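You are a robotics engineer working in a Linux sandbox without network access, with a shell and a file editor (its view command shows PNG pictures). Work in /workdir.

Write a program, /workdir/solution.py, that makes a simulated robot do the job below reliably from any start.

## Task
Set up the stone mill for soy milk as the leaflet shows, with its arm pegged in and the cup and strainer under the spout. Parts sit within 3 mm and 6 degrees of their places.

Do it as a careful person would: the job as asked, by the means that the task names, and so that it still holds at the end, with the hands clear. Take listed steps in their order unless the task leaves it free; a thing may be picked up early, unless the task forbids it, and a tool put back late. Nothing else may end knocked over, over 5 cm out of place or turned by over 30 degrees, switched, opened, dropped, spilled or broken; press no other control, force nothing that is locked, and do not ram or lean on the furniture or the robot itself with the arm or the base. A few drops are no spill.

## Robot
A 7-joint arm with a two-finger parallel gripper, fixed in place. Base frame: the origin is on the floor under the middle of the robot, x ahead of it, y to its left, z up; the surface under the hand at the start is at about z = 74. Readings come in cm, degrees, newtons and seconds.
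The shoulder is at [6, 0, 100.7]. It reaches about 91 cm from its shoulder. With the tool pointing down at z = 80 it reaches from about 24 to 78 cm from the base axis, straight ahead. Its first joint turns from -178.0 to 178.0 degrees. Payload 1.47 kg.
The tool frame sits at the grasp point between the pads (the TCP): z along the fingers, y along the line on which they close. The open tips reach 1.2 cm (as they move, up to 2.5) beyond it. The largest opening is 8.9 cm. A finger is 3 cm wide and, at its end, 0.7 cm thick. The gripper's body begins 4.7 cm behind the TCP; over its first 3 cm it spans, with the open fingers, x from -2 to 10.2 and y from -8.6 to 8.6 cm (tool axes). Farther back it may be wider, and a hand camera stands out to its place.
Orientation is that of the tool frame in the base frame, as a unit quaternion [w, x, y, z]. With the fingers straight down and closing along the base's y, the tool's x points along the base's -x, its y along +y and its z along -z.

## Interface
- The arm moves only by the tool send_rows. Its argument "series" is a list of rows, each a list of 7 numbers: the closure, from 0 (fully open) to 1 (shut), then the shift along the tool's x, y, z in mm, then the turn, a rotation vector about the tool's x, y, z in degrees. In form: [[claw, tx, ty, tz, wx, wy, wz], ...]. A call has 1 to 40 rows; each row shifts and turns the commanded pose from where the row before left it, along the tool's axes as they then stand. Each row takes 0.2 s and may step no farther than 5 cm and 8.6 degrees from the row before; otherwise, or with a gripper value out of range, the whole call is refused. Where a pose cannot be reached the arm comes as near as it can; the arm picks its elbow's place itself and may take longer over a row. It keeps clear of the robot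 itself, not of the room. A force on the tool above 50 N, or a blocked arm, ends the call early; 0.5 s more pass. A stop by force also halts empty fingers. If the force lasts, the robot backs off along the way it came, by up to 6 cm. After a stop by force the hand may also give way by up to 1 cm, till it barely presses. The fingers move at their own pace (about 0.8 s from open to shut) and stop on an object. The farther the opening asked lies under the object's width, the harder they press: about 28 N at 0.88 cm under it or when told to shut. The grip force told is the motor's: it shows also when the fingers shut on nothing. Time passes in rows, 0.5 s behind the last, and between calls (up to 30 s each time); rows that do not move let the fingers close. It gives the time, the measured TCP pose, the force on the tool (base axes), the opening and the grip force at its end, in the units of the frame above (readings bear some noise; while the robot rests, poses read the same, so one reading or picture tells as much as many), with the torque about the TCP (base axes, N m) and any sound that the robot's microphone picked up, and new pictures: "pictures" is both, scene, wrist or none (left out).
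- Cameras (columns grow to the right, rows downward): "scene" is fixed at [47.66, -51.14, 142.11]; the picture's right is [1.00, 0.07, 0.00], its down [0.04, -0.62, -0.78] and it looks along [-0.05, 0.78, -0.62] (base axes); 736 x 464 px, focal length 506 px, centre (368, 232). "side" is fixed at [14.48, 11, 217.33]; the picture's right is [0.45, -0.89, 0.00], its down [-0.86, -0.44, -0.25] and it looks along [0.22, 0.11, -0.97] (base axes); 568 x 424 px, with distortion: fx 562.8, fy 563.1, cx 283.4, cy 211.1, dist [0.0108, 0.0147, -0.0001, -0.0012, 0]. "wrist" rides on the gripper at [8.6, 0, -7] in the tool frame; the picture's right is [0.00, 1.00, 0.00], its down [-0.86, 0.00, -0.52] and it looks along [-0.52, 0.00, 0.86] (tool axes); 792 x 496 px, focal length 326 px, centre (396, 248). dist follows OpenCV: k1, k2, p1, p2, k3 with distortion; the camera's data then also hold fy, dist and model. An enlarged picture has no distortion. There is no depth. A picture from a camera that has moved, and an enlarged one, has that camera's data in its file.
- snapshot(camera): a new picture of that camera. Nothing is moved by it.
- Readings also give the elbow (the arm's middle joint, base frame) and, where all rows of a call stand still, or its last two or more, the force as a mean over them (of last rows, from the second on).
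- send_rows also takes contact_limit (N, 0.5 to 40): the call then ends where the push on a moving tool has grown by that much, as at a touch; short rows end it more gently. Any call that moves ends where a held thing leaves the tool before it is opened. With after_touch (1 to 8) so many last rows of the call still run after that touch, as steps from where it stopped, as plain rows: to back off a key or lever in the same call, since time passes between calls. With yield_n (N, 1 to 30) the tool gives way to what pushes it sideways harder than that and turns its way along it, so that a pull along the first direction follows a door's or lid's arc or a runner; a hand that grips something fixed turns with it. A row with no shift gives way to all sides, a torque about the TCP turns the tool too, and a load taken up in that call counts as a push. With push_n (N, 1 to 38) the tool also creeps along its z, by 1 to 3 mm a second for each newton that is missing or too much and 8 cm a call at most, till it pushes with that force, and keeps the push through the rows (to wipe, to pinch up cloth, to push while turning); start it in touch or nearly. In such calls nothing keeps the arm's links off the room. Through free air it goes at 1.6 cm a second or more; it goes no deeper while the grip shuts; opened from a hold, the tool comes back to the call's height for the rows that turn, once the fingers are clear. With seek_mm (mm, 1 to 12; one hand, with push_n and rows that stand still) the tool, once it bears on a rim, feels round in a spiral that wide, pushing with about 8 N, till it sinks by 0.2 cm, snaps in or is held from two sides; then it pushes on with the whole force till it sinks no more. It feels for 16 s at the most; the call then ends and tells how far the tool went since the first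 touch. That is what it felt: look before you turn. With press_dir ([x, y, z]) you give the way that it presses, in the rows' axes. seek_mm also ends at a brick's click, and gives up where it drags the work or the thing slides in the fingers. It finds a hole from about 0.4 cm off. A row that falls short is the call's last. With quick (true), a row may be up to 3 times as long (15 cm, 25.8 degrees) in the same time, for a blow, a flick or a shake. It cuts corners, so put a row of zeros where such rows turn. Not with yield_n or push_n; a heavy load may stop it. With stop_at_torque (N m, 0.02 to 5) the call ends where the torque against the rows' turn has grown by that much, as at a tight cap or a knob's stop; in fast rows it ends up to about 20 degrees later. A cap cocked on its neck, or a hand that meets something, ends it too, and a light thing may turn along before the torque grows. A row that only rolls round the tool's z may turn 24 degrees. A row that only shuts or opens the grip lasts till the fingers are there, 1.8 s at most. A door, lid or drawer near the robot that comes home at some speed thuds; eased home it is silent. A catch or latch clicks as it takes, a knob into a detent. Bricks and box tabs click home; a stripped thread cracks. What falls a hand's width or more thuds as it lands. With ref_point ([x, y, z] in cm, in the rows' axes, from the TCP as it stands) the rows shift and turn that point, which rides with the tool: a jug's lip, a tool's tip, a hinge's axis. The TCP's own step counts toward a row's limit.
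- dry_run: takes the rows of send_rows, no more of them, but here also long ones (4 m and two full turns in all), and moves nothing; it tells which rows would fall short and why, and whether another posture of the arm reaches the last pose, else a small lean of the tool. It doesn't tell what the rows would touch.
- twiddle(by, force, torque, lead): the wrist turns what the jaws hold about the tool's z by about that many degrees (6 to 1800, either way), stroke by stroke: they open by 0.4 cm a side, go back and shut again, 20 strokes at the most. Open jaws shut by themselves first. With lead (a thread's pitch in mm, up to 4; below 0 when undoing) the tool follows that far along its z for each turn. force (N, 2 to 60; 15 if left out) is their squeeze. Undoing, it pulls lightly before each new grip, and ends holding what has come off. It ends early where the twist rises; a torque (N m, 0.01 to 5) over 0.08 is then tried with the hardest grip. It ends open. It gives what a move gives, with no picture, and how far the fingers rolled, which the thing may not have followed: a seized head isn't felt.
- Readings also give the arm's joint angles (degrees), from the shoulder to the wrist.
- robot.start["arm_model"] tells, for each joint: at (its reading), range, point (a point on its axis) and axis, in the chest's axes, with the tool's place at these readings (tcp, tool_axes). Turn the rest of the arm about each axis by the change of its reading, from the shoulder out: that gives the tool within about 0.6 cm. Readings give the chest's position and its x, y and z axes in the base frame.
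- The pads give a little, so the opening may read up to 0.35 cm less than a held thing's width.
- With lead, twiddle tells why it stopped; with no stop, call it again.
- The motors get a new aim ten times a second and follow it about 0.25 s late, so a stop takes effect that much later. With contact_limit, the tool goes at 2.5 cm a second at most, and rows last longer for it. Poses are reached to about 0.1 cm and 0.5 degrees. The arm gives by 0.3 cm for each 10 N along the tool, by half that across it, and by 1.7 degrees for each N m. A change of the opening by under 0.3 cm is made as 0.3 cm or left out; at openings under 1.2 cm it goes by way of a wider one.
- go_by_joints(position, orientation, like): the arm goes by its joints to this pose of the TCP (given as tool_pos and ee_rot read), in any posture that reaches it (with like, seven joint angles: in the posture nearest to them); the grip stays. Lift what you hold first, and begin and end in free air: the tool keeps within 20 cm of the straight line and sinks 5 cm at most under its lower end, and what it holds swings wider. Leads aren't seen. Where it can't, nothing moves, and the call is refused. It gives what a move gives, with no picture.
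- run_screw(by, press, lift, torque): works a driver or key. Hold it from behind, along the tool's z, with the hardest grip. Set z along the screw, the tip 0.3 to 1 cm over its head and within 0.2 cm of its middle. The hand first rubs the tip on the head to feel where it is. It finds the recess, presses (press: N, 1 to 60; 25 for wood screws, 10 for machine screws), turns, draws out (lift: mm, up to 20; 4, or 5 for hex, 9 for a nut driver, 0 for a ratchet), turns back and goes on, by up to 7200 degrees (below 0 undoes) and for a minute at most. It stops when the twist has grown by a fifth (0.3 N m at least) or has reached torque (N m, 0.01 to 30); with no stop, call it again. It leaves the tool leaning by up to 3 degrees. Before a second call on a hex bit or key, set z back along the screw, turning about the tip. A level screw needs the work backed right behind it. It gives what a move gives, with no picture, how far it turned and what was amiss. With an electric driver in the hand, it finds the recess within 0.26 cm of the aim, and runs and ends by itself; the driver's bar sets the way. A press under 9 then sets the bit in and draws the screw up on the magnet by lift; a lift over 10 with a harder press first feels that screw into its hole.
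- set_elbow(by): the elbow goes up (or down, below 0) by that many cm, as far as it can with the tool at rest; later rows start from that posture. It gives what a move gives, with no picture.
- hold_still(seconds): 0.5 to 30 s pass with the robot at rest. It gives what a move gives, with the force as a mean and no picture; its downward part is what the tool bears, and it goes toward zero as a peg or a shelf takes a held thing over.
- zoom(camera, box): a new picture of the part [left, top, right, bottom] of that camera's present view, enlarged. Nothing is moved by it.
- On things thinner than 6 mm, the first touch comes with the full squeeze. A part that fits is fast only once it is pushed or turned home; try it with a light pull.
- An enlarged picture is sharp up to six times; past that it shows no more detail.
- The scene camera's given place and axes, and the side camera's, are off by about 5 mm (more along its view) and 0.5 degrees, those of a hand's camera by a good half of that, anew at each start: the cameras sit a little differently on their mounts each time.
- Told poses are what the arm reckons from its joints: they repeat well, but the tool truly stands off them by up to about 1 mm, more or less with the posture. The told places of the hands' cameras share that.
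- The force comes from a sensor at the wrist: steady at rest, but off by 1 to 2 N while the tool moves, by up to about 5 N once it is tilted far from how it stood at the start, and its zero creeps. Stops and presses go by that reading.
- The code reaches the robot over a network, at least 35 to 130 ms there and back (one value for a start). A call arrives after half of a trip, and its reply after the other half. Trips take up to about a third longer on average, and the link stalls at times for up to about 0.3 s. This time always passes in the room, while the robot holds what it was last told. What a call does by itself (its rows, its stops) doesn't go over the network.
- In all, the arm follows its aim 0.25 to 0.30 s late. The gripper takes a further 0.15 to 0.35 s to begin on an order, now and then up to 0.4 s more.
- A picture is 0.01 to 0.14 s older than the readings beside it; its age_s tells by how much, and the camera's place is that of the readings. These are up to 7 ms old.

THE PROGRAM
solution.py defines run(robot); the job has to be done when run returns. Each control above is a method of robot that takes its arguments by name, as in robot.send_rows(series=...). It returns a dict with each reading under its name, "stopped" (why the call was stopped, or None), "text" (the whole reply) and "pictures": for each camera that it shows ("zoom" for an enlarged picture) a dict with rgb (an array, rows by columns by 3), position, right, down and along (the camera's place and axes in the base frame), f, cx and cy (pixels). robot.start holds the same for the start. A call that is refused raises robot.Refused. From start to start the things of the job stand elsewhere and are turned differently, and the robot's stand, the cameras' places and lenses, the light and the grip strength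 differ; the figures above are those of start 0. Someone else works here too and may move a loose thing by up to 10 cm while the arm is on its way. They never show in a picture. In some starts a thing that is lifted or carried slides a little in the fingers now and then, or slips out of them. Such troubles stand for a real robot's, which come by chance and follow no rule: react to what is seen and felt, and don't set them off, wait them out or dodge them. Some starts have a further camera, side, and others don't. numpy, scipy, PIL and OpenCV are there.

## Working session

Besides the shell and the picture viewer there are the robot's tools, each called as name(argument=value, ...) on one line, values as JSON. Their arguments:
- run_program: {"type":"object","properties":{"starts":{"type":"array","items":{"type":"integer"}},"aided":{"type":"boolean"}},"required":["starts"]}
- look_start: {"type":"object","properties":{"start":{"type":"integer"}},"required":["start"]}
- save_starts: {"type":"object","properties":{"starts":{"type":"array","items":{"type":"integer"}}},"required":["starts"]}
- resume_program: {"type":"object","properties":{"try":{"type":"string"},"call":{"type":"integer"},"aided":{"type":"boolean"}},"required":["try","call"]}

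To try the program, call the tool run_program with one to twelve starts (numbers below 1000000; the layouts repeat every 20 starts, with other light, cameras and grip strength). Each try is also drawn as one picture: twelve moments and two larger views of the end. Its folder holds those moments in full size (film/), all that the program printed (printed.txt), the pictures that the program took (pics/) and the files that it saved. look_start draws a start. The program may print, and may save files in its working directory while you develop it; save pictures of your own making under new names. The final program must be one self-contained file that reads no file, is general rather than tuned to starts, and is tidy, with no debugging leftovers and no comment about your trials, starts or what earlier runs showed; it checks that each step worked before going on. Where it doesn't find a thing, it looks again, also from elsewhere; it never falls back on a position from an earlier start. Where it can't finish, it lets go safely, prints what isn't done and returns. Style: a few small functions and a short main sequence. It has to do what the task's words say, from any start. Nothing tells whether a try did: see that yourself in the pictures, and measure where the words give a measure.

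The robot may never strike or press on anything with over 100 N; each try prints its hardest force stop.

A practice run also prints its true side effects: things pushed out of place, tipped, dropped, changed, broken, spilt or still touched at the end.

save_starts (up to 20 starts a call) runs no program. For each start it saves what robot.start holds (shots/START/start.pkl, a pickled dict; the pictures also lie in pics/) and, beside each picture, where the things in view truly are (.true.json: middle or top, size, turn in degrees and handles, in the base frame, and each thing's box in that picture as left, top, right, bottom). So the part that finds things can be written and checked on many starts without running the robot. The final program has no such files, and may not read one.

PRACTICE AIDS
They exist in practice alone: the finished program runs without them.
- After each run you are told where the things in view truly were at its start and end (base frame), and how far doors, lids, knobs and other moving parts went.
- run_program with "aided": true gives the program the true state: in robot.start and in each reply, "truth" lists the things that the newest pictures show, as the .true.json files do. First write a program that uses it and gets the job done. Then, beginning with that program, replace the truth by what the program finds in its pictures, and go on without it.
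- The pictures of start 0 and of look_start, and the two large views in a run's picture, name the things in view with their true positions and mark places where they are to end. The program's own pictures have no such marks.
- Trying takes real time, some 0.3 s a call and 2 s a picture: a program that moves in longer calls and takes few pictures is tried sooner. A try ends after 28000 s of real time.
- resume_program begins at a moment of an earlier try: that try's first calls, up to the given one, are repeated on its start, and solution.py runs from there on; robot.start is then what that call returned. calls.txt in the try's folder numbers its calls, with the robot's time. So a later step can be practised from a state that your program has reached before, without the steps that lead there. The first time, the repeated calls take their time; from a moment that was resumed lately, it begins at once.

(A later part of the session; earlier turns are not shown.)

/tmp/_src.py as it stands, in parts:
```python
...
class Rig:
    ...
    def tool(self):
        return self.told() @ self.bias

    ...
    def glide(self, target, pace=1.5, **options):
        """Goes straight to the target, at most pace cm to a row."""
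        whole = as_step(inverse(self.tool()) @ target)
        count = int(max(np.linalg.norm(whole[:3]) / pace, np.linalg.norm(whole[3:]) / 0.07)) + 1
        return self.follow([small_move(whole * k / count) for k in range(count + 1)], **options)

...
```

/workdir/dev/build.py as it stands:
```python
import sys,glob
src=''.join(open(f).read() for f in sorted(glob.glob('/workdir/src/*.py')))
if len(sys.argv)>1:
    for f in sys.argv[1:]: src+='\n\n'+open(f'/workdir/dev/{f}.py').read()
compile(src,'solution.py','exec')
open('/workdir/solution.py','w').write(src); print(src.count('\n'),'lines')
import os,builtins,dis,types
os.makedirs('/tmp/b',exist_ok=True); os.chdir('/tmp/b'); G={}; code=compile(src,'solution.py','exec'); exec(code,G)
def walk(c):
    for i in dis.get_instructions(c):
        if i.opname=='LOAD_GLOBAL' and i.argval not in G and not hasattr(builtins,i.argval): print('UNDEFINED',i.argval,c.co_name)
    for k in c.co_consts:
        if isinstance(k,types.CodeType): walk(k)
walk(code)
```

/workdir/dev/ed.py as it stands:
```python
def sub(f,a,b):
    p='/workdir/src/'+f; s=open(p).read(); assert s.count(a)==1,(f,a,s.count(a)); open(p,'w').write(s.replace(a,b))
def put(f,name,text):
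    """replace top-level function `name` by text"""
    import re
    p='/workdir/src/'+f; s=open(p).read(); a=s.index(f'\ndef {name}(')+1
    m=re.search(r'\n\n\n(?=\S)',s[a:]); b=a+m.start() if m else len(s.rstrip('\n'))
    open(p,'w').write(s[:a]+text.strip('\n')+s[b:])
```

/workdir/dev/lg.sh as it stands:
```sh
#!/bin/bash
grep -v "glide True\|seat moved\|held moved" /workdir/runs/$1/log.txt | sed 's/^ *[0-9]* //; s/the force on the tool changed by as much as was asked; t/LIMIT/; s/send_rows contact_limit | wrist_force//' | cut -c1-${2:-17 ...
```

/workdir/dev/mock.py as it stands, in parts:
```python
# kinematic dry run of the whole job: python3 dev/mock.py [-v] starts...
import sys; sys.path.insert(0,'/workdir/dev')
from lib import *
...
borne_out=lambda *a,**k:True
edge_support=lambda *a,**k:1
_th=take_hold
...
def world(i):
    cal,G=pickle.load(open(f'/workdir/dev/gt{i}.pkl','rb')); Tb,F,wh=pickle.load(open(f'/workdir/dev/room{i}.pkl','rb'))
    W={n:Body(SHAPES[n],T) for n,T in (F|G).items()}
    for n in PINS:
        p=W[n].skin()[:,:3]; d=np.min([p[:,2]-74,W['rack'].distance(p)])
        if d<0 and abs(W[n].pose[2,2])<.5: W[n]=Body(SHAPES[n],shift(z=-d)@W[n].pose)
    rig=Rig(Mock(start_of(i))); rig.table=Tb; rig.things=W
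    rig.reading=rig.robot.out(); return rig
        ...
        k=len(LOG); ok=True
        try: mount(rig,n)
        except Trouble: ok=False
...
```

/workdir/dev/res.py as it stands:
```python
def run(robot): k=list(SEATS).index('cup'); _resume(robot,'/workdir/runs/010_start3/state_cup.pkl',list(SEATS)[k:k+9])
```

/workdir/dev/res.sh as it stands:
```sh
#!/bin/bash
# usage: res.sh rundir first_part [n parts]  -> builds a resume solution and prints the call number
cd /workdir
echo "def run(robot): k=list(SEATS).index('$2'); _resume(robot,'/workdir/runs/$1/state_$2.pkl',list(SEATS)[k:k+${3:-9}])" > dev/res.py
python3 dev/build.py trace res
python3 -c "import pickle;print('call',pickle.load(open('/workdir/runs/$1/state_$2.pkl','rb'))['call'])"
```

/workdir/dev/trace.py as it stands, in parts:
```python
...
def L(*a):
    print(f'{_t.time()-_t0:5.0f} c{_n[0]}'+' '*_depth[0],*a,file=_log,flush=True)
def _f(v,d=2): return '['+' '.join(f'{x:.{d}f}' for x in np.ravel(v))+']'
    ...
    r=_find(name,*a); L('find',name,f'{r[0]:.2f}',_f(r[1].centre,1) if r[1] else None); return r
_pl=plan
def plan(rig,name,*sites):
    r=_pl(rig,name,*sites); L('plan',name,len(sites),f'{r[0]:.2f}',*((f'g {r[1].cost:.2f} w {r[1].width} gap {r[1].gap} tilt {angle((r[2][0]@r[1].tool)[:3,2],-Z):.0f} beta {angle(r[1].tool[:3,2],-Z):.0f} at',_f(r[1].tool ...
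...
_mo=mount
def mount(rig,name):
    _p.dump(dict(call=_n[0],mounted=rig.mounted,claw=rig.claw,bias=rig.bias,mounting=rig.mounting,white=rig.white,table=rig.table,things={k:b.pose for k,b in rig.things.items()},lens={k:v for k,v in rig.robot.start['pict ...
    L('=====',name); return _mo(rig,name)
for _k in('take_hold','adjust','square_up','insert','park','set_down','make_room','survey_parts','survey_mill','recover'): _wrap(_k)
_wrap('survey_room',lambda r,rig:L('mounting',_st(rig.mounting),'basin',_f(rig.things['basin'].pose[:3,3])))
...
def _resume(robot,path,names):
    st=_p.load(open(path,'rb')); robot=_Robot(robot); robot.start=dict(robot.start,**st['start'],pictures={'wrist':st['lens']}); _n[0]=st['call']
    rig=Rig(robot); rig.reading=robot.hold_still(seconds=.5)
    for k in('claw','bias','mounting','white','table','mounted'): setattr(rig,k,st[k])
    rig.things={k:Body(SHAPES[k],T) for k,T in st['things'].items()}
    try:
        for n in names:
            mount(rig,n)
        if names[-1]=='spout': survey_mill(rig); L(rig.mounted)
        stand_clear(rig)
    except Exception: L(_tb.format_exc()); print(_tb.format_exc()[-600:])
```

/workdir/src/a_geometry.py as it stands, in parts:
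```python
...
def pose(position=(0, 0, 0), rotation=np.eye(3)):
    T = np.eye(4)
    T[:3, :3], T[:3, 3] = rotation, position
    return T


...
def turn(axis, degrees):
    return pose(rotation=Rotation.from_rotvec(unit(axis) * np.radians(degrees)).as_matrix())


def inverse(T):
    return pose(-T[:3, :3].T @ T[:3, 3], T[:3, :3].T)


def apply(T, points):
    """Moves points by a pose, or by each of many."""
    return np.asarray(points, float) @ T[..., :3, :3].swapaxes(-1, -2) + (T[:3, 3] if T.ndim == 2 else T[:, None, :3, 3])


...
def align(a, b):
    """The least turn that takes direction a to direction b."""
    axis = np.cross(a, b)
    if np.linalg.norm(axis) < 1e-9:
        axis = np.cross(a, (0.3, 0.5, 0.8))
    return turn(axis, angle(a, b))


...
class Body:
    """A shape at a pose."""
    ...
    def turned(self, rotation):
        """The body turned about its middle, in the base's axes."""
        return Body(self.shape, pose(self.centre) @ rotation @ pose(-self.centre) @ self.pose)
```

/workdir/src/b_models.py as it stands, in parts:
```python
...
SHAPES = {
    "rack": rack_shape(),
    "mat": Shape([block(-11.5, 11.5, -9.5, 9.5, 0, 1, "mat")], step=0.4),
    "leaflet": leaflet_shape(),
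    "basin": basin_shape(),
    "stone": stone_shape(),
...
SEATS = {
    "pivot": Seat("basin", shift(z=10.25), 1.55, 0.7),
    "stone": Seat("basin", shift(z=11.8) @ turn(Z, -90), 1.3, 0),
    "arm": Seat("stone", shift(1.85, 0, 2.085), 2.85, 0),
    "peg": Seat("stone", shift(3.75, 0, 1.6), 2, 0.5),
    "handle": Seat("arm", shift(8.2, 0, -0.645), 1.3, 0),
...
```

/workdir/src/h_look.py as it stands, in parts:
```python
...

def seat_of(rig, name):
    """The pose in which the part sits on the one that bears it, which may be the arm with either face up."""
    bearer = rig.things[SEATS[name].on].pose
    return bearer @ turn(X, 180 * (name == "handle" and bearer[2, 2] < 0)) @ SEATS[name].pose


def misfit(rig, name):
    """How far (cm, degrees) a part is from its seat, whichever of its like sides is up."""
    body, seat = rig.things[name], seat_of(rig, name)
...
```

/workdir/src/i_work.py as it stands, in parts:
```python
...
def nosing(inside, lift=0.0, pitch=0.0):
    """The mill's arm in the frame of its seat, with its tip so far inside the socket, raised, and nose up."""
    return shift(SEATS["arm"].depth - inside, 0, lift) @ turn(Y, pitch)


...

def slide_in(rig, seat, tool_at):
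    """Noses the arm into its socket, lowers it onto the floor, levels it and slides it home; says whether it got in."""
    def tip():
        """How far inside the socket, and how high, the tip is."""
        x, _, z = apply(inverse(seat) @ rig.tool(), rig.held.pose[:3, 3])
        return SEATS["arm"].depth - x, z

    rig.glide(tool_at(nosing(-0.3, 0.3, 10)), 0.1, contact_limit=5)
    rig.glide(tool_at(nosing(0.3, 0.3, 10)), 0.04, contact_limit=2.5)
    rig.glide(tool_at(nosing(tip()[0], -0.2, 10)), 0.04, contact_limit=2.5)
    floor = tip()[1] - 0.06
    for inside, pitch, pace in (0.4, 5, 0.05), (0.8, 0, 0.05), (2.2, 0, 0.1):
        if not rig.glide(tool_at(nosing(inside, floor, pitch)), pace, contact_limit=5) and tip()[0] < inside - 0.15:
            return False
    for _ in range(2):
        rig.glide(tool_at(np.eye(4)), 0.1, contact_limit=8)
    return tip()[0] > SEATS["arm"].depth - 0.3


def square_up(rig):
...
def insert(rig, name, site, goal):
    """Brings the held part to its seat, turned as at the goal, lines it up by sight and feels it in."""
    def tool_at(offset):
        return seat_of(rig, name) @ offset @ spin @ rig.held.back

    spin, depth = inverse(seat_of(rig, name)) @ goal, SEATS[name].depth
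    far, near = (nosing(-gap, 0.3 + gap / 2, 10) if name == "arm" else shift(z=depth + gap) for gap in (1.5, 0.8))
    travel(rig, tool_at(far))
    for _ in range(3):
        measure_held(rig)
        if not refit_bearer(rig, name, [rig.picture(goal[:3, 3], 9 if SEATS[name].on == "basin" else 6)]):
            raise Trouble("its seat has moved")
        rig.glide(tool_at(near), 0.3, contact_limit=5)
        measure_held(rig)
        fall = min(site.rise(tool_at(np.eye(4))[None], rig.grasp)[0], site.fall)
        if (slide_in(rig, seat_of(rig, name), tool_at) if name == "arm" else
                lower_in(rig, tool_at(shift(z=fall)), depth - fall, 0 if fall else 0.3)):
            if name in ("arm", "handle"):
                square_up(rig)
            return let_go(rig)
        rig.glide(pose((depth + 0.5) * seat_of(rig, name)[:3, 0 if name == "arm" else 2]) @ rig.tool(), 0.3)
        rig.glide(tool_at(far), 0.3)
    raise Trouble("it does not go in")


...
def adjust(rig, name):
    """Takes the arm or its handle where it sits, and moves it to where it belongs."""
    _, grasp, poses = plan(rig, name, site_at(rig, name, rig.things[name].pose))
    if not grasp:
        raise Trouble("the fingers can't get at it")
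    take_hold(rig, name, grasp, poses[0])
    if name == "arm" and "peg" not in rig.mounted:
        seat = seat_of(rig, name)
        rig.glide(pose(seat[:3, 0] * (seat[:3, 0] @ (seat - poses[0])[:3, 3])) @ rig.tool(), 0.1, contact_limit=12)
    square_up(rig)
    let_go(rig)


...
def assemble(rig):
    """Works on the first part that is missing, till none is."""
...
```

```bash
cd /workdir; python3 - <<'E'
import sys; sys.path.insert(0,'/workdir/dev')
from ed import *
put('i_work.py','slide_in','''
def slide_in(rig, seat, tool_at):
    """Noses the arm into its socket, lowers it onto the floor, levels it and slides it home; says whether it got in."""
    def tip():
        """How far inside the socket, and how high, the tip is."""
        x, _, z = apply(inverse(seat) @ rig.tool(), rig.held.pose[:3, 3])
        return SEATS["arm"].depth - x, z

    rig.glide(tool_at(nosing(-0.3, 0.3, 10)), 0.1, contact_limit=5)
    rig.glide(tool_at(nosing(0.3, 0.3, 10)), 0.04, contact_limit=2.5)
    rig.glide(tool_at(nosing(tip()[0], -0.2, 10)), 0.04, contact_limit=2.5)
    floor, home = tip()[1] - 0.06, SEATS["arm"].depth
    for inside, lift, pitch in (0.4, floor, 5), (0.8, floor, 0), (2, floor, 0), (home, 0, 0), (home, 0, 0):
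        rig.glide(tool_at(nosing(inside, lift, pitch)), 0.07, contact_limit=5)
        if tip()[0] < inside - 0.3:
            rig.glide(pose((tip()[0] + 1) * seat[:3, 0]) @ rig.tool(), 0.2)
            return False
    return True
''')
sub('i_work.py','''        rig.glide(pose((depth + 0.5) * seat_of(rig, name)[:3, 0 if name == "arm" else 2]) @ rig.tool(), 0.3)
''','')
put('h_look.py','seat_of','''
def seat_of(rig, name):
    """The pose in which the part sits on its bearer: the arm, with either face up, or a thing that stands level."""
    bearer = rig.things[SEATS[name].on]
    if name == "handle":
        return bearer.pose @ turn(X, 180 * (bearer.pose[2, 2] < 0)) @ SEATS[name].pose
    return bearer.turned(align(bearer.pose[:3, 2], Z)).pose @ SEATS[name].pose
''')
s=open('dev/trace.py').read()
s=s.replace('''def mount(rig,name):
    _p.dump(''','''_seen=set()
def mount(rig,name):
    if name in _seen: return _mo(rig,name)
    _seen.add(name); _p.dump(''')
s=s.replace("'make_room',","'make_room','drag','slide_in',")
s=s.replace('''        for n in names:
            mount(rig,n)
''','''        global missing
        _m=missing; missing=lambda rig:[n for n in _m(rig) if n in names or list(SEATS).index(n)<list(SEATS).index(names[0])]
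        assemble(rig)
''')
open('dev/trace.py','w').write(s)
s=open('dev/mock.py').read()
s=s.replace("try: mount(rig,n)","""missing=lambda rig:[] if n in rig.mounted else [n]
        try: assemble(rig)""")
s=s.replace("edge_support=lambda","in_sight=lambda *a:True\nsurvey_mill=lambda rig:None\nedge_support=lambda")
s=s.replace("_pl=plan\n","""_dr=drag
def drag(rig,name):
    rig.robot.obj=0; r=_dr(rig,name); L('TROUBLE drag',r)
    if r: rig.things[name]=Body(SHAPES[name],pose(2*rig.tool()[:3,0])@rig.things[name].pose)
    return r
_pl=plan
""",1)
s=s.replace("        if d<0 and abs","        if i==2 and n=='pivot': W[n]=Body(SHAPES[n],pose(-.12*W['rack'].pose[:3,1])@W[n].pose)\n        if d<0 and abs")
open('dev/mock.py','w').write(s)
E
python3 dev/build.py trace; cat dev/both.sh; timeout 560 python3 dev/mock.py -v 2 2>&1 | tail -40
```

```text
1801 lines
#!/bin/bash
# usage: both.sh script  -> runs on all 20 layouts in two processes
(python3 $1 /tmp/o1.png $(seq 0 9) > /tmp/l1 2>&1 &  python3 $1 /tmp/o2.png $(seq 10 19) > /tmp/l2 2>&1; wait); cat /tmp/l1 /tmp/l2 | sed 's/np.float64//g'
plan pivot 2 30.00
plan pivot 1 30.00
plan pivot 1 30.00
plan pivot 1 30.00
TROUBLE drag True
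plan pivot 2 6.77 g 3.52 w 1.2 gap 0.45 tilt 0 beta 90 at [2.35 0.00 3.00]
plan pivot 1 2.08 g 1.60 w 1.2 gap 0.45 tilt 0 beta 90 at [2.05 0.00 1.40]
plan pivot 2 2.47 g 1.60 w 1.2 gap 0.45 tilt 0 beta 90 at [2.05 0.00 1.40]
plan pivot 2 4.97 g 2.00 w 1.2 gap 0.8 tilt 0 beta 90 at [2.05 0.00 3.32]
take pivot
PARKED pivot
plan pivot 2 5.12 g 2.00 w 1.2 gap 0.8 tilt 0 beta 90 at [2.05 0.00 3.32]
take pivot
plan stone 2 1.74 g 1.27 w 5.2 gap 0.8 tilt 0 beta 0 at [-0.34 0.58 5.94]
take stone
plan arm 2 2.33 g 1.89 w 2.6 gap 0.8 tilt 0 beta 180 at [7.70 0.00 -2.11]
take arm
plan peg 2 1.40 g 1.06 w 1.2 gap 0.8 tilt 0 beta 0 at [0.81 -0.00 4.90]
take peg
plan handle 2 2.19 g 0.73 w 2.2 gap 0.8 tilt 5 beta 75 at [1.37 0.00 4.06]
take handle
plan hopper 2 1.48 g 1.01 w 5.8 gap 0.8 tilt 1 beta 0 at [0.24 -0.00 5.01]
take hopper
plan cup 2 1.77 g 1.20 w 5.8 gap 0.8 tilt 1 beta 0 at [-0.24 -0.00 5.51]
take cup
plan strainer 2 1.68 g 1.39 w 5.8 gap 0.8 tilt 0 beta 0 at [0.65 -0.00 4.48]
take strainer
plan spout 2 1.64 g 1.13 w 2.6 gap 0.8 tilt 0 beta 0 at [3.75 0.00 2.80]
take spout
2 | 74s 293 calls | pivot ['30.00', '30.00', '30.00', '30.00', '6.77'] ['drag True', 'PARKED pivot']
```

```bash
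cd /workdir; python3 - <<'E'
s=open('dev/trace.py').read()
s+='''
import os
if os.path.exists('/workdir/dev/PROBE'):
    _sq=square_up
    def square_up(rig):
        if rig.held_name=='arm':
            T=rig.tool(); seat=seat_of(rig,'arm'); L('probe'); rig.glide(pose(-.6*seat[:3,0])@T,.04,contact_limit=3); L('probe depth',_f(apply(inverse(seat)@rig.tool(),rig.held.pose[:3,3]))); rig.glide(T,.1)
        _sq(rig)
'''
open('dev/trace.py','w').write(s)
E
touch dev/PROBE; dev/res.sh 013_start1 arm 2
```

```text
1812 lines
call 129
```

resume_program(try="013_start1", call=129, aided=true)

```text
start 1: the program ran to its end; ended at 392 s after 94 calls; force stops 0; side effects: none; picture: runs/014_start1/film.png
truly, at the start (base frame, cm): stone mill basin middle [43.9, -13.3, 79.9], turned -153.0 degrees; brass pivot middle [49.4, 28.4, 75.4], turned 37.0 degrees; top millstone middle [47.3, 13.4, 77.3], turned 156.0 degrees; mill arm middle [38.7, 27.5, 75.7], turned 50.0 degrees; locking peg middle [30.8, 8.0, 76.2], turned 31.0 degrees; mill handle middle [29.2, 16.6, 78.6], turned 48.0 degrees; bean hopper middle [52.4, -33.7, 76.3], turned 140.0 degrees; soy milk cup middle [47.1, -48.5, 77.6], turned 7.0 degrees; pulp strainer middle [33.3, -52.0, 76.7], turned 162.0 degrees; bamboo spout middle [34.4, -35.3, 76.2], turned -143.0 degrees; green draining board middle [37.3, 18.7, 75.2], turned -103.0 degrees
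truly, at the end (base frame, cm): stone mill basin middle [44.0, -13.3, 79.9], turned -153.0 degrees; brass pivot middle [47.9, -11.3, 85.6], turned -27.0 degrees; top millstone middle [47.9, -11.4, 88.3], turned 117.0 degrees; mill arm middle [44.9, -5.5, 87.7], turned 116.0 degrees; locking peg middle [46.2, -8.1, 89.5], turned -18.0 degrees; mill handle middle [29.2, 16.6, 78.6], turned 48.0 degrees; bean hopper middle [52.4, -33.7, 76.3], turned 140.0 degrees; soy milk cup middle [47.1, -48.5, 77.6], turned 7.0 degrees; pulp strainer middle [33.3, -52.0, 76.7], turned 162.0 degrees; bamboo spout middle [34.4, -35.3, 76.2], turned -143.0 degrees; stone mill leaflet middle [77.3, -16.9, 87.3], turned -75.0 degrees; green draining board middle [37.3, 18.7, 75.2], turned -103.0 degrees; green draining board middle [38.3, -42.2, 74.5], turned -90.0 degrees
```

```bash
cd /workdir; sed 's/^ *[0-9]* //; s/the force on the tool changed by as much as was asked; t/LIMIT/' runs/014_start1/log.txt | cut -c1-170 | head -70
```

```text
c130 ===== arm
c137 seen arm True col 0.76 edge 0.76 [38.75 27.44 75.71] tilt 0.1 yaw 49.5 | truth[38.7 27.5 75.7] 0 50.0
c137 plan arm 2 2.02 g 1.27 w 2.6 gap 0.8 tilt 0 beta 180 at [7.70 0.00 -2.11]
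c137 take_hold arm
c138  grip 4.2 -> 4.16 0.1 F [-0.1 -0.4 -0.1]
c142  seen arm True col 0.89 edge 0.91 [38.74 27.52 75.68] tilt 179.9 yaw 49.6 | truth[38.7 27.5 75.7] 0 50.0
c143  glide True miss [0.3 0.3 -0.1] [0.0 -0.1 0.3] F [0.1 -0.2 -0.1]
c144  glide True miss [-0.3 -0.7 -0.1] [0.1 -0.2 0.3] F [0.4 0.0 -0.2]
c145  glide True miss [0.4 0.6 0.5] [0.2 0.3 -0.3] F [0.1 -0.3 0.1]
c146  grip 0 -> 2.6 27.2 F [0.3 0.1 -0.3]
c146 insert arm
c147  glide True miss [-0.2 -0.5 -0.6] [-0.0 -0.0 0.0] F [0.2 -0.4 -0.7]
c153  seen arm True col 0.84 edge 0.91 [42.99 -1.37 87.95] tilt 170.2 yaw 116.4 | truth[43.1 -1.5 87.9] 10 117.0
c153  held moved [0.6 0.1 0.2] [-0.2 0.3 0.2] w 2.6
c155  seen stone True col -0.01 edge 0.92 [47.77 -11.37 88.22] tilt 0.3 yaw 117.4 | truth[47.8 -11.4 88.3] 0 117.0
c155  seat moved [-0.6 0.9 0.6]mm[-0.0 -0.0 0.6]
c156  glide True miss [0.5 0.1 -0.7] [0.3 -0.2 0.0] F [0.2 -0.3 -0.4]
c158  seen arm True col 0.85 edge 0.91 [43.13 -2.25 87.57] tilt 170.3 yaw 117.4 | truth[43.2 -2.4 87.5] 10 118.0
c158  held moved [0.2 0.0 -0.1] [-0.1 0.1 -0.0] w 2.6
c158  slide_in
c159   glide True miss [-0.0 -0.7 0.3] [-0.0 0.1 0.0] F [0.1 -0.4 -0.5]
c160   ! send_rows contact_limit | wrist_force: [0.1, 0.5, -0.6] | stopped in row 11: LIMIT |
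c161   glide False miss [-1.7 2.7 0.2] [-0.0 0.1 0.0] F [-0.1 -0.1 -0.6]
c162   ! send_rows contact_limit | wrist_force: [-0.2, -0.4, 0.0] | stopped in row 14: LIMIT |
c163   glide False miss [-0.1 0.1 0.2] [-0.2 -0.2 0.1] F [0.2 -0.2 -0.6]
c164   glide True miss [-0.4 -0.4 0.7] [0.1 -0.2 0.1] F [0.2 -0.6 0.8]
c165   glide True miss [-0.0 -0.6 0.7] [-0.0 0.2 0.1] F [0.4 -0.2 0.5]
c166   glide True miss [-0.1 -0.1 0.8] [0.1 0.1 -0.3] F [0.6 0.3 -0.1]
c167   glide True miss [-0.9 0.1 -1.1] [0.2 -0.1 0.1] F [-1.0 2.7 -1.0]
c168   glide True miss [0.1 0.5 -0.9] [-0.1 0.3 -0.3] F [-2.4 4.0 -0.4]
c168  probe
c169  ! send_rows contact_limit | wrist_force: [-0.2, 0.8, -1.6] | stopped in row 6: LIMITh |
c170  glide False miss [-2.9 5.2 0.5] [0.1 -0.1 0.2] F [-1.6 1.6 -2.5]
c170  probe depth [0.05 0.01 -0.06]
c171  glide True miss [-0.1 -0.0 0.5] [0.1 -0.1 0.2] F [-1.8 1.8 -2.4]
c171  square_up
c172   glide True miss [0.1 -0.1 0.2] [-0.1 0.1 -0.1] F [-0.9 2.1 -2.1]
c173  grip 4.2 -> 4.24 0.0 F [0.0 -0.4 -0.3]
c181 seen arm True col 0.88 edge 0.86 [44.95 -5.39 87.72] tilt 177.9 yaw 116.3 | truth[44.9 -5.5 87.7] 1 116.0
c181 seen stone True col 0.77 edge 0.68 [47.89 -11.34 88.21] tilt 0.3 yaw 116.8 | truth[47.9 -11.4 88.3] 0 117.0
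c181 seat moved [-0.2 -1.1 -0.1]mm[0.0 0.0 0.3]
c181 seated arm True [0.06 2.13] swivel -0.81 [-0.02 -0.06 -0.02]
c181 ===== peg
c188 seen peg True col 0.87 edge 0.85 [30.77 8.07 76.19] tilt 0.2 yaw 0.0 | truth[30.8 8.0 76.2] 0 31.0
c188 plan peg 2 2.18 g 1.11 w 1.2 gap 0.8 tilt 15 beta 15 at [-0.57 -0.00 5.17]
c188 take_hold peg
c189  grip 2.8 -> 2.83 0.0 F [-0.1 -0.3 -0.1]
c192  seen peg True col 0.92 edge 0.85 [30.75 8.07 76.18] tilt 0.2 yaw -30.0 | truth[30.8 8.0 76.2] 0 31.0
c193  glide True miss [-0.4 -0.2 -0.6] [0.1 -0.2 -0.2] F [0.2 -0.3 -0.2]
c194  glide True miss [0.4 0.5 0.3] [0.1 -0.2 -0.2] F [0.3 -0.4 -0.3]
c195  glide True miss [0.2 0.3 0.0] [-0.1 0.2 0.3] F [0.3 -0.4 -0.4]
c196  grip 0 -> 1.24 27.1 F [0.4 -0.2 -0.3]
c196 insert peg
c197  glide True miss [-0.1 -0.1 -0.1] [0.1 -0.0 -0.0] F [0.2 -0.5 -0.5]
c203  seen peg True col 0.87 edge 0.80 [46.19 -8.13 93.08] tilt 0.1 yaw -78.3 | truth[46.2 -8.2 93.1] 0 -18.0
c203  held moved [-0.0 0.1 -0.3] [0.2 0.3 0.1] w 1.24
c205  seen stone True col 0.42 edge 0.83 [47.86 -11.33 88.23] tilt 0.3 yaw 116.8 | truth[47.9 -11.4 88.3] 0 117.0
c205  seat moved [0.3 0.3 0.2]mm[0.0 0.0 0.0]
c206  glide True miss [-0.1 0.4 -0.1] [0.1 -0.0 -0.1] F [0.2 -0.4 -0.4]
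c208  seen peg True col 0.85 edge 0.77 [46.14 -7.95 92.38] tilt 0.2 yaw -78.3 | truth[46.2 -8.0 92.4] 0 -18.0
c208  held moved [0.1 0.0 -0.1] [-0.1 -0.1 -0.0] w 1.24
c209  glide True miss [-0.1 0.2 0.4] [-0.1 -0.2 0.4] F [0.0 -0.2 -0.4]
c210  glide True miss [-0.1 0.1 -0.0] [0.2 0.2 -0.2] F [0.0 -0.3 -0.2]
c211  ! send_rows contact_limit | wrist_force: [0.1, 0.0, 0.0] | stopped in row 25: LIMIT |
c212  glide False miss [0.2 -0.9 2.9] [0.0 -0.2 -0.1] F [-0.5 -0.1 -0.1]
c213  grip 2.8 -> 2.79 0.0 F [0.1 -0.1 -0.4]
c215 glide True miss [-0.1 0.2 -0.2] [0.0 -0.0 0.0] F [0.1 0.0 -0.2]
c223 seen peg True col 0.93 edge 0.88 [46.24 -8.06 89.43] tilt 0.2 yaw -78.3 | truth[46.2 -8.1 89.5] 0 -18.0
c223 seen stone True col 0.87 edge 0.62 [47.87 -11.35 88.15] tilt 0.2 yaw 116.4 | truth[47.9 -11.4 88.3] 0 117.0
c223 seat moved [-0.3 -0.4 -0.7]mm[0.0 0.0 -0.5]
```

```bash
cd /workdir; rm dev/PROBE; python3 - <<'E'
import sys; sys.path.insert(0,'/workdir/dev')
from ed import *
sub('i_work.py','''    floor, home = tip()[1] - 0.06, SEATS["arm"].depth
    for inside, lift, pitch in (0.4, floor, 5), (0.8, floor, 0), (2, floor, 0), (home, 0, 0), (home, 0, 0):
        rig.glide(tool_at(nosing(inside, lift, pitch)), 0.07, contact_limit=5)
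        if tip()[0] < inside - 0.3:''','''    floor = tip()[1] - 0.04
    for inside, lift, pitch in (0.5, floor, 5), (0.9, floor, 0), (2.3, floor / 2, 0), (SEATS["arm"].depth + 0.15, 0, 0):
        rig.glide(tool_at(nosing(inside, lift, pitch)), 0.07, contact_limit=5)
        if tip()[0] < inside - 0.35:''')
sub('i_work.py','''rig.glide(pose(seat[:3, 0] * (seat[:3, 0] @ (seat - poses[0])[:3, 3])) @ rig.tool(), 0.1, contact_limit=12)''','''rig.glide(pose(seat[:3, 0] * (seat[:3, 0] @ (seat - poses[0])[:3, 3] - 0.1)) @ rig.tool(), 0.07, contact_limit=8)''')
s=open('dev/trace.py').read(); s=s[:s.index('\nimport os\n')]; open('dev/trace.py','w').write(s)
E
python3 dev/build.py trace
```

```text
1801 lines
```

run_program(starts=[22,33,37,44,65,95,118,131], aided=true)

```text
start 22: the program ran to its end; ended at 922 s after 539 calls; force stops 0; side effects: none; picture: runs/015_start22/film.png
truly, at the start (base frame, cm): stone mill basin middle [44.7, 32.1, 79.9], turned 63.0 degrees; brass pivot middle [28.1, 63.5, 74.6], turned 50.0 degrees; top millstone middle [30.3, 49.9, 77.5], turned -141.0 degrees; mill arm middle [17.7, 47.2, 75.7], turned -103.0 degrees; locking peg middle [19.1, 63.0, 76.2], turned -8.0 degrees; mill handle middle [31.8, 61.8, 75.4], turned 130.0 degrees; bean hopper middle [59.2, 18.0, 77.4], turned 84.0 degrees; soy milk cup middle [75.1, 10.4, 77.6], turned -83.0 degrees; pulp strainer middle [61.6, 1.5, 76.7], turned 59.0 degrees; bamboo spout middle [55.7, 9.4, 76.2], turned -6.0 degrees; green draining board middle [66.3, 8.8, 74.5], turned -41.0 degrees
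truly, at the end (base frame, cm): stone mill basin middle [44.7, 32.1, 79.9], turned 63.0 degrees; brass pivot middle [42.7, 28.3, 85.6], turned 123.0 degrees; top millstone middle [42.6, 28.3, 88.3], turned -27.0 degrees; mill arm middle [48.6, 25.3, 87.7], turned -27.0 degrees; locking peg middle [45.9, 26.6, 89.5], turned 4.0 degrees; mill handle middle [51.7, 23.8, 90.6], turned 75.0 degrees; bean hopper middle [42.6, 28.3, 91.7], turned 72.0 degrees; soy milk cup middle [49.0, 40.4, 78.2], turned -156.0 degrees; pulp strainer middle [49.0, 40.5, 80.3], turned 92.0 degrees; bamboo spout middle [47.1, 36.6, 84.3], turned 63.0 degrees; green draining board middle [66.3, 8.8, 74.5], turned -41.0 degrees
The mill is set up.

start 33: the program ran to its end; ended at 1274 s after 745 calls; force stops 0; side effects: none; picture: runs/015_start33/film.png
truly, at the start (base frame, cm): stone mill basin middle [44.5, 44.5, 79.9], turned 25.0 degrees; brass pivot middle [9.8, 54.6, 76.4], turned 34.0 degrees; top millstone middle [24.9, 56.1, 77.5], turned -142.0 degrees; mill arm middle [12.1, 66.3, 75.7], turned -71.0 degrees; locking peg middle [20.5, 69.9, 75.6], turned 82.0 degrees; mill handle middle [15.8, 58.1, 78.6], turned 41.0 degrees; bean hopper middle [66.3, 23.3, 77.4], turned 180.0 degrees; soy milk cup middle [76.6, 16.4, 77.2], turned -82.0 degrees; pulp strainer middle [58.9, 6.5, 76.7], turned 70.0 degrees; bamboo spout middle [57.3, 26.8, 76.2], turned -139.0 degrees; green draining board middle [62.1, 15.8, 74.5], turned -48.0 degrees
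truly, at the end (base frame, cm): stone mill basin middle [44.5, 44.5, 79.9], turned 25.0 degrees; brass pivot middle [40.6, 42.7, 85.6], turned -51.0 degrees; top millstone middle [40.6, 42.8, 88.3], turned -65.0 degrees; mill arm middle [43.3, 36.7, 87.7], turned -67.0 degrees; locking peg middle [42.2, 39.3, 89.5], turned -81.0 degrees; mill handle middle [44.7, 33.5, 90.6], turned -156.0 degrees; bean hopper middle [40.5, 42.8, 91.7], turned -154.0 degrees; soy milk cup middle [53.0, 48.5, 78.2], turned -59.0 degrees; pulp strainer middle [53.1, 48.4, 80.3], turned 53.0 degrees; bamboo spout middle [49.2, 46.6, 84.3], turned 25.0 degrees; green draining board middle [19.2, 57.8, 75.2], turned -52.0 degrees
The mill is set up.

start 37: the program ran to its end; ended at 824 s after 463 calls; force stops 0; side effects: none; picture: runs/015_start37/film.png
truly, at the start (base frame, cm): stone mill basin middle [52.8, 39.6, 79.9], turned -104.0 degrees; brass pivot middle [19.9, 59.5, 76.4], turned -133.0 degrees; top millstone middle [29.6, 60.9, 77.5], turned -135.0 degrees; mill arm middle [21.2, 66.8, 76.2], turned 45.0 degrees; locking peg middle [14.9, 60.7, 75.6], turned 0.0 degrees; mill handle middle [24.5, 49.6, 78.6], turned 125.0 degrees; bean hopper middle [72.1, 19.8, 77.4], turned -16.0 degrees; soy milk cup middle [82.1, 17.5, 77.2], turned -146.0 degrees; pulp strainer middle [65.5, 7.4, 76.7], turned 32.0 degrees; bamboo spout middle [60.6, 17.4, 76.2], turned -47.0 degrees; green draining board middle [23.6, 61.9, 75.2], turned -45.0 degrees
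truly, at the end (base frame, cm): stone mill basin middle [52.8, 39.6, 79.9], turned -104.0 degrees; brass pivot middle [53.8, 43.9, 85.6], turned -164.0 degrees; top millstone middle [53.9, 43.9, 88.3], turned 166.0 degrees; mill arm middle [47.5, 45.4, 87.7], turned 167.0 degrees; locking peg middle [50.3, 44.8, 89.5], turned 62.0 degrees; mill handle middle [44.1, 46.3, 90.6], turned 108.0 degrees; bean hopper middle [53.9, 43.9, 91.7], turned 16.0 degrees; soy milk cup middle [50.6, 30.4, 78.2], turned -81.0 degrees; pulp strainer middle [50.7, 30.4, 80.3], turned 70.0 degrees; bamboo spout middle [51.6, 34.8, 84.3], turned -103.0 degrees; green draining board middle [68.2, 16.3, 74.5], turned -47.0 degrees
The mill is set up.

start 44: the program ran to its end; ended at 832 s after 490 calls; force stops 0; side effects: none; picture: runs/015_start44/film.png
truly, at the start (base frame, cm): stone mill basin middle [54.6, 4.5, 79.9], turned -101.0 degrees; brass pivot middle [40.8, 47.7, 76.4], turned -24.0 degrees; top millstone middle [53.1, 30.7, 77.5], turned -96.0 degrees; mill arm middle [39.6, 38.9, 76.3], turned -107.0 degrees; locking peg middle [35.1, 30.9, 75.6], turned -169.0 degrees; mill handle middle [43.5, 27.6, 78.6], turned 119.0 degrees; bean hopper middle [50.5, -19.7, 77.4], turned -49.0 degrees; soy milk cup middle [52.7, -32.1, 77.6], turned -40.0 degrees; pulp strainer middle [38.4, -34.3, 76.7], turned -159.0 degrees; bamboo spout middle [35.3, -19.0, 76.2], turned 52.0 degrees
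truly, at the end (base frame, cm): stone mill basin middle [54.6, 4.5, 79.9], turned -101.0 degrees; brass pivot middle [55.4, 8.8, 85.6], turned -62.0 degrees; top millstone middle [55.5, 8.8, 88.3], turned 169.0 degrees; mill arm middle [49.0, 10.0, 87.7], turned 169.0 degrees; locking peg middle [51.8, 9.5, 89.5], turned 62.0 degrees; mill handle middle [45.6, 10.6, 90.6], turned 93.0 degrees; bean hopper middle [55.5, 8.8, 91.7], turned -14.0 degrees; soy milk cup middle [52.9, -4.8, 78.2], turned -28.0 degrees; pulp strainer middle [52.9, -4.8, 80.3], turned 100.0 degrees; bamboo spout middle [53.7, -0.5, 84.3], turned -101.0 degrees; green draining board middle [44.2, -25.5, 74.5], turned -85.0 degrees
The mill is set up.

start 65: the program ran to its end; ended at 851 s after 509 calls; force stops 0; side effects: none; picture: runs/015_start65/film.png
truly, at the start (base frame, cm): stone mill basin middle [52.2, -7.3, 79.9], turned 3.0 degrees; brass pivot middle [44.4, 18.0, 76.4], turned -50.0 degrees; top millstone middle [54.3, 13.5, 77.3], turned -24.0 degrees; mill arm middle [46.6, 29.2, 76.1], turned -134.0 degrees; locking peg middle [35.2, 30.9, 74.6], turned -25.0 degrees; mill handle middle [43.1, 13.4, 78.6], turned 139.0 degrees; bean hopper middle [55.3, -35.5, 76.3], turned -103.0 degrees; soy milk cup middle [51.4, -49.7, 77.6], turned 103.0 degrees; pulp strainer middle [33.5, -44.4, 76.3], turned 113.0 degrees; bamboo spout middle [37.2, -31.8, 76.2], turned 127.0 degrees; green draining board middle [43.9, -40.6, 74.5], turned -80.0 degrees
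truly, at the end (base frame, cm): stone mill basin middle [52.2, -7.3, 79.9], turned 3.0 degrees; brass pivot middle [47.8, -7.4, 85.6], turned -37.0 degrees; top millstone middle [47.9, -7.4, 88.3], turned -87.0 degrees; mill arm middle [48.2, -14.0, 87.7], turned -87.0 degrees; locking peg middle [48.1, -11.1, 89.5], turned -117.0 degrees; mill handle middle [48.4, -17.4, 90.6], turned 95.0 degrees; bean hopper middle [47.9, -7.3, 91.7], turned 169.0 degrees; soy milk cup middle [61.5, -6.8, 78.2], turned -104.0 degrees; pulp strainer middle [61.5, -6.7, 80.3], turned 167.0 degrees; bamboo spout middle [57.2, -7.0, 84.3], turned 4.0 degrees; green draining board middle [43.9, -40.6, 74.5], turned -80.0 degrees
The mill is set up.

start 95: the program ran to its end; ended at 801 s after 489 calls; force stops 0; side effects: none; picture: runs/015_start95/film.png
truly, at the start (base frame, cm): stone mill basin middle [51.1, 6.9, 79.9], turned 15.0 degrees; brass pivot middle [33.2, 34.2, 74.6], turned 94.0 degrees; top millstone middle [49.3, 33.0, 77.5], turned 153.0 degrees; mill arm middle [52.4, 48.0, 74.7], turned 125.0 degrees; locking peg middle [35.6, 46.7, 75.6], turned 75.0 degrees; mill handle middle [37.9, 29.4, 78.6], turned -158.0 degrees; bean hopper middle [49.5, -13.5, 77.4], turned -114.0 degrees; soy milk cup middle [48.9, -24.7, 77.6], turned 167.0 degrees; pulp strainer middle [38.7, -31.8, 76.7], turned -114.0 degrees; bamboo spout middle [36.6, -13.6, 76.2], turned 142.0 degrees; green draining board middle [43.6, 37.7, 75.2], turned -68.0 degrees
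truly, at the end (base frame, cm): stone mill basin middle [51.1, 6.9, 79.9], turned 15.0 degrees; brass pivot middle [46.9, 5.8, 85.6], turned -13.0 degrees; top millstone middle [46.9, 5.9, 88.3], turned -73.0 degrees; mill arm middle [48.7, -0.5, 87.7], turned -75.0 degrees; locking peg middle [48.0, 2.3, 89.5], turned -150.0 degrees; mill handle middle [49.6, -3.9, 90.6], turned 156.0 degrees; bean hopper middle [46.9, 5.9, 91.7], turned -79.0 degrees; soy milk cup middle [60.2, 9.5, 78.2], turned -151.0 degrees; pulp strainer middle [60.3, 9.5, 80.3], turned -71.0 degrees; bamboo spout middle [55.9, 8.2, 84.3], turned 16.0 degrees; green draining board middle [43.6, 37.7, 75.2], turned -68.0 degrees
The mill is set up.

start 118: the program ran to its end; ended at 1246 s after 723 calls; force stops 0; side effects: none; picture: runs/015_start118/film.png
truly, at the start (base frame, cm): stone mill basin middle [44.8, 36.3, 79.9], turned -153.0 degrees; brass pivot middle [12.3, 58.1, 76.4], turned 138.0 degrees; top millstone middle [28.6, 56.3, 77.5], turned -51.0 degrees; mill arm middle [21.8, 72.0, 74.7], turned -36.0 degrees; locking peg middle [15.4, 52.5, 75.6], turned -130.0 degrees; mill handle middle [31.4, 48.2, 75.1], turned -116.0 degrees; bean hopper middle [58.1, 20.5, 77.4], turned -21.0 degrees; soy milk cup middle [69.9, 9.0, 77.6], turned 32.0 degrees; pulp strainer middle [59.0, 3.9, 76.7], turned 168.0 degrees; bamboo spout middle [50.8, 16.9, 76.2], turned 121.0 degrees; green draining board middle [18.2, 56.4, 75.2], turned -41.0 degrees
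truly, at the end (base frame, cm): stone mill basin middle [44.8, 36.3, 79.9], turned -153.0 degrees; brass pivot middle [48.7, 38.2, 85.6], turned 86.0 degrees; top millstone middle [48.7, 38.2, 88.3], turned 117.0 degrees; mill arm middle [19.2, 81.4, 74.7], turned -43.0 degrees; locking peg middle [12.8, 53.4, 75.6], turned -7.0 degrees; mill handle middle [31.4, 48.2, 75.1], turned -116.0 degrees; bean hopper middle [58.1, 20.5, 77.4], turned -21.0 degrees; soy milk cup middle [69.9, 9.0, 77.6], turned 32.0 degrees; pulp strainer middle [59.0, 3.9, 76.7], turned 168.0 degrees; bamboo spout middle [50.8, 16.9, 76.2], turned 121.0 degrees; green draining board middle [18.2, 56.4, 75.2], turned -41.0 degrees
Stopped: the arm could not be put in place.
Not seen in place: arm, peg, handle, hopper, cup, strainer, spout.

start 131: the program ran to its end; ended at 986 s after 574 calls; force stops 0; side effects: none; picture: runs/015_start131/film.png
truly, at the start (base frame, cm): stone mill basin middle [40.9, 35.2, 79.9], turned -115.0 degrees; brass pivot middle [12.1, 57.1, 76.4], turned 58.0 degrees; top millstone middle [28.8, 50.8, 77.5], turned 146.0 degrees; mill arm middle [20.7, 60.3, 76.1], turned 5.0 degrees; locking peg middle [5.6, 54.6, 75.6], turned 123.0 degrees; mill handle middle [19.6, 40.2, 78.6], turned -129.0 degrees; bean hopper middle [57.0, 19.4, 77.4], turned -106.0 degrees; soy milk cup middle [64.5, 5.3, 77.6], turned -47.0 degrees; pulp strainer middle [58.6, -1.0, 76.7], turned 83.0 degrees; bamboo spout middle [51.2, 12.5, 76.2], turned -48.0 degrees; green draining board middle [18.6, 52.8, 75.2], turned -53.0 degrees; stone mill leaflet middle [63.4, 57.9, 87.3], turned -60.0 degrees
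truly, at the end (base frame, cm): stone mill basin middle [40.9, 35.2, 79.9], turned -115.0 degrees; brass pivot middle [42.8, 39.2, 85.6], turned 22.0 degrees; top millstone middle [42.9, 39.1, 88.3], turned 154.0 degrees; mill arm middle [36.8, 42.0, 87.7], turned 155.0 degrees; locking peg middle [39.4, 40.7, 89.5], turned 81.0 degrees; mill handle middle [33.6, 43.4, 90.6], turned -126.0 degrees; bean hopper middle [42.9, 39.1, 91.7], turned -81.0 degrees; soy milk cup middle [36.9, 26.6, 78.2], turned -27.0 degrees; pulp strainer middle [36.9, 26.7, 80.3], turned -47.0 degrees; bamboo spout middle [38.7, 30.6, 84.3], turned -115.0 degrees; green draining board middle [58.8, 11.2, 74.5], turned -48.0 degrees; stone mill leaflet middle [63.4, 57.9, 87.3], turned -60.0 degrees
The mill is set up.
```

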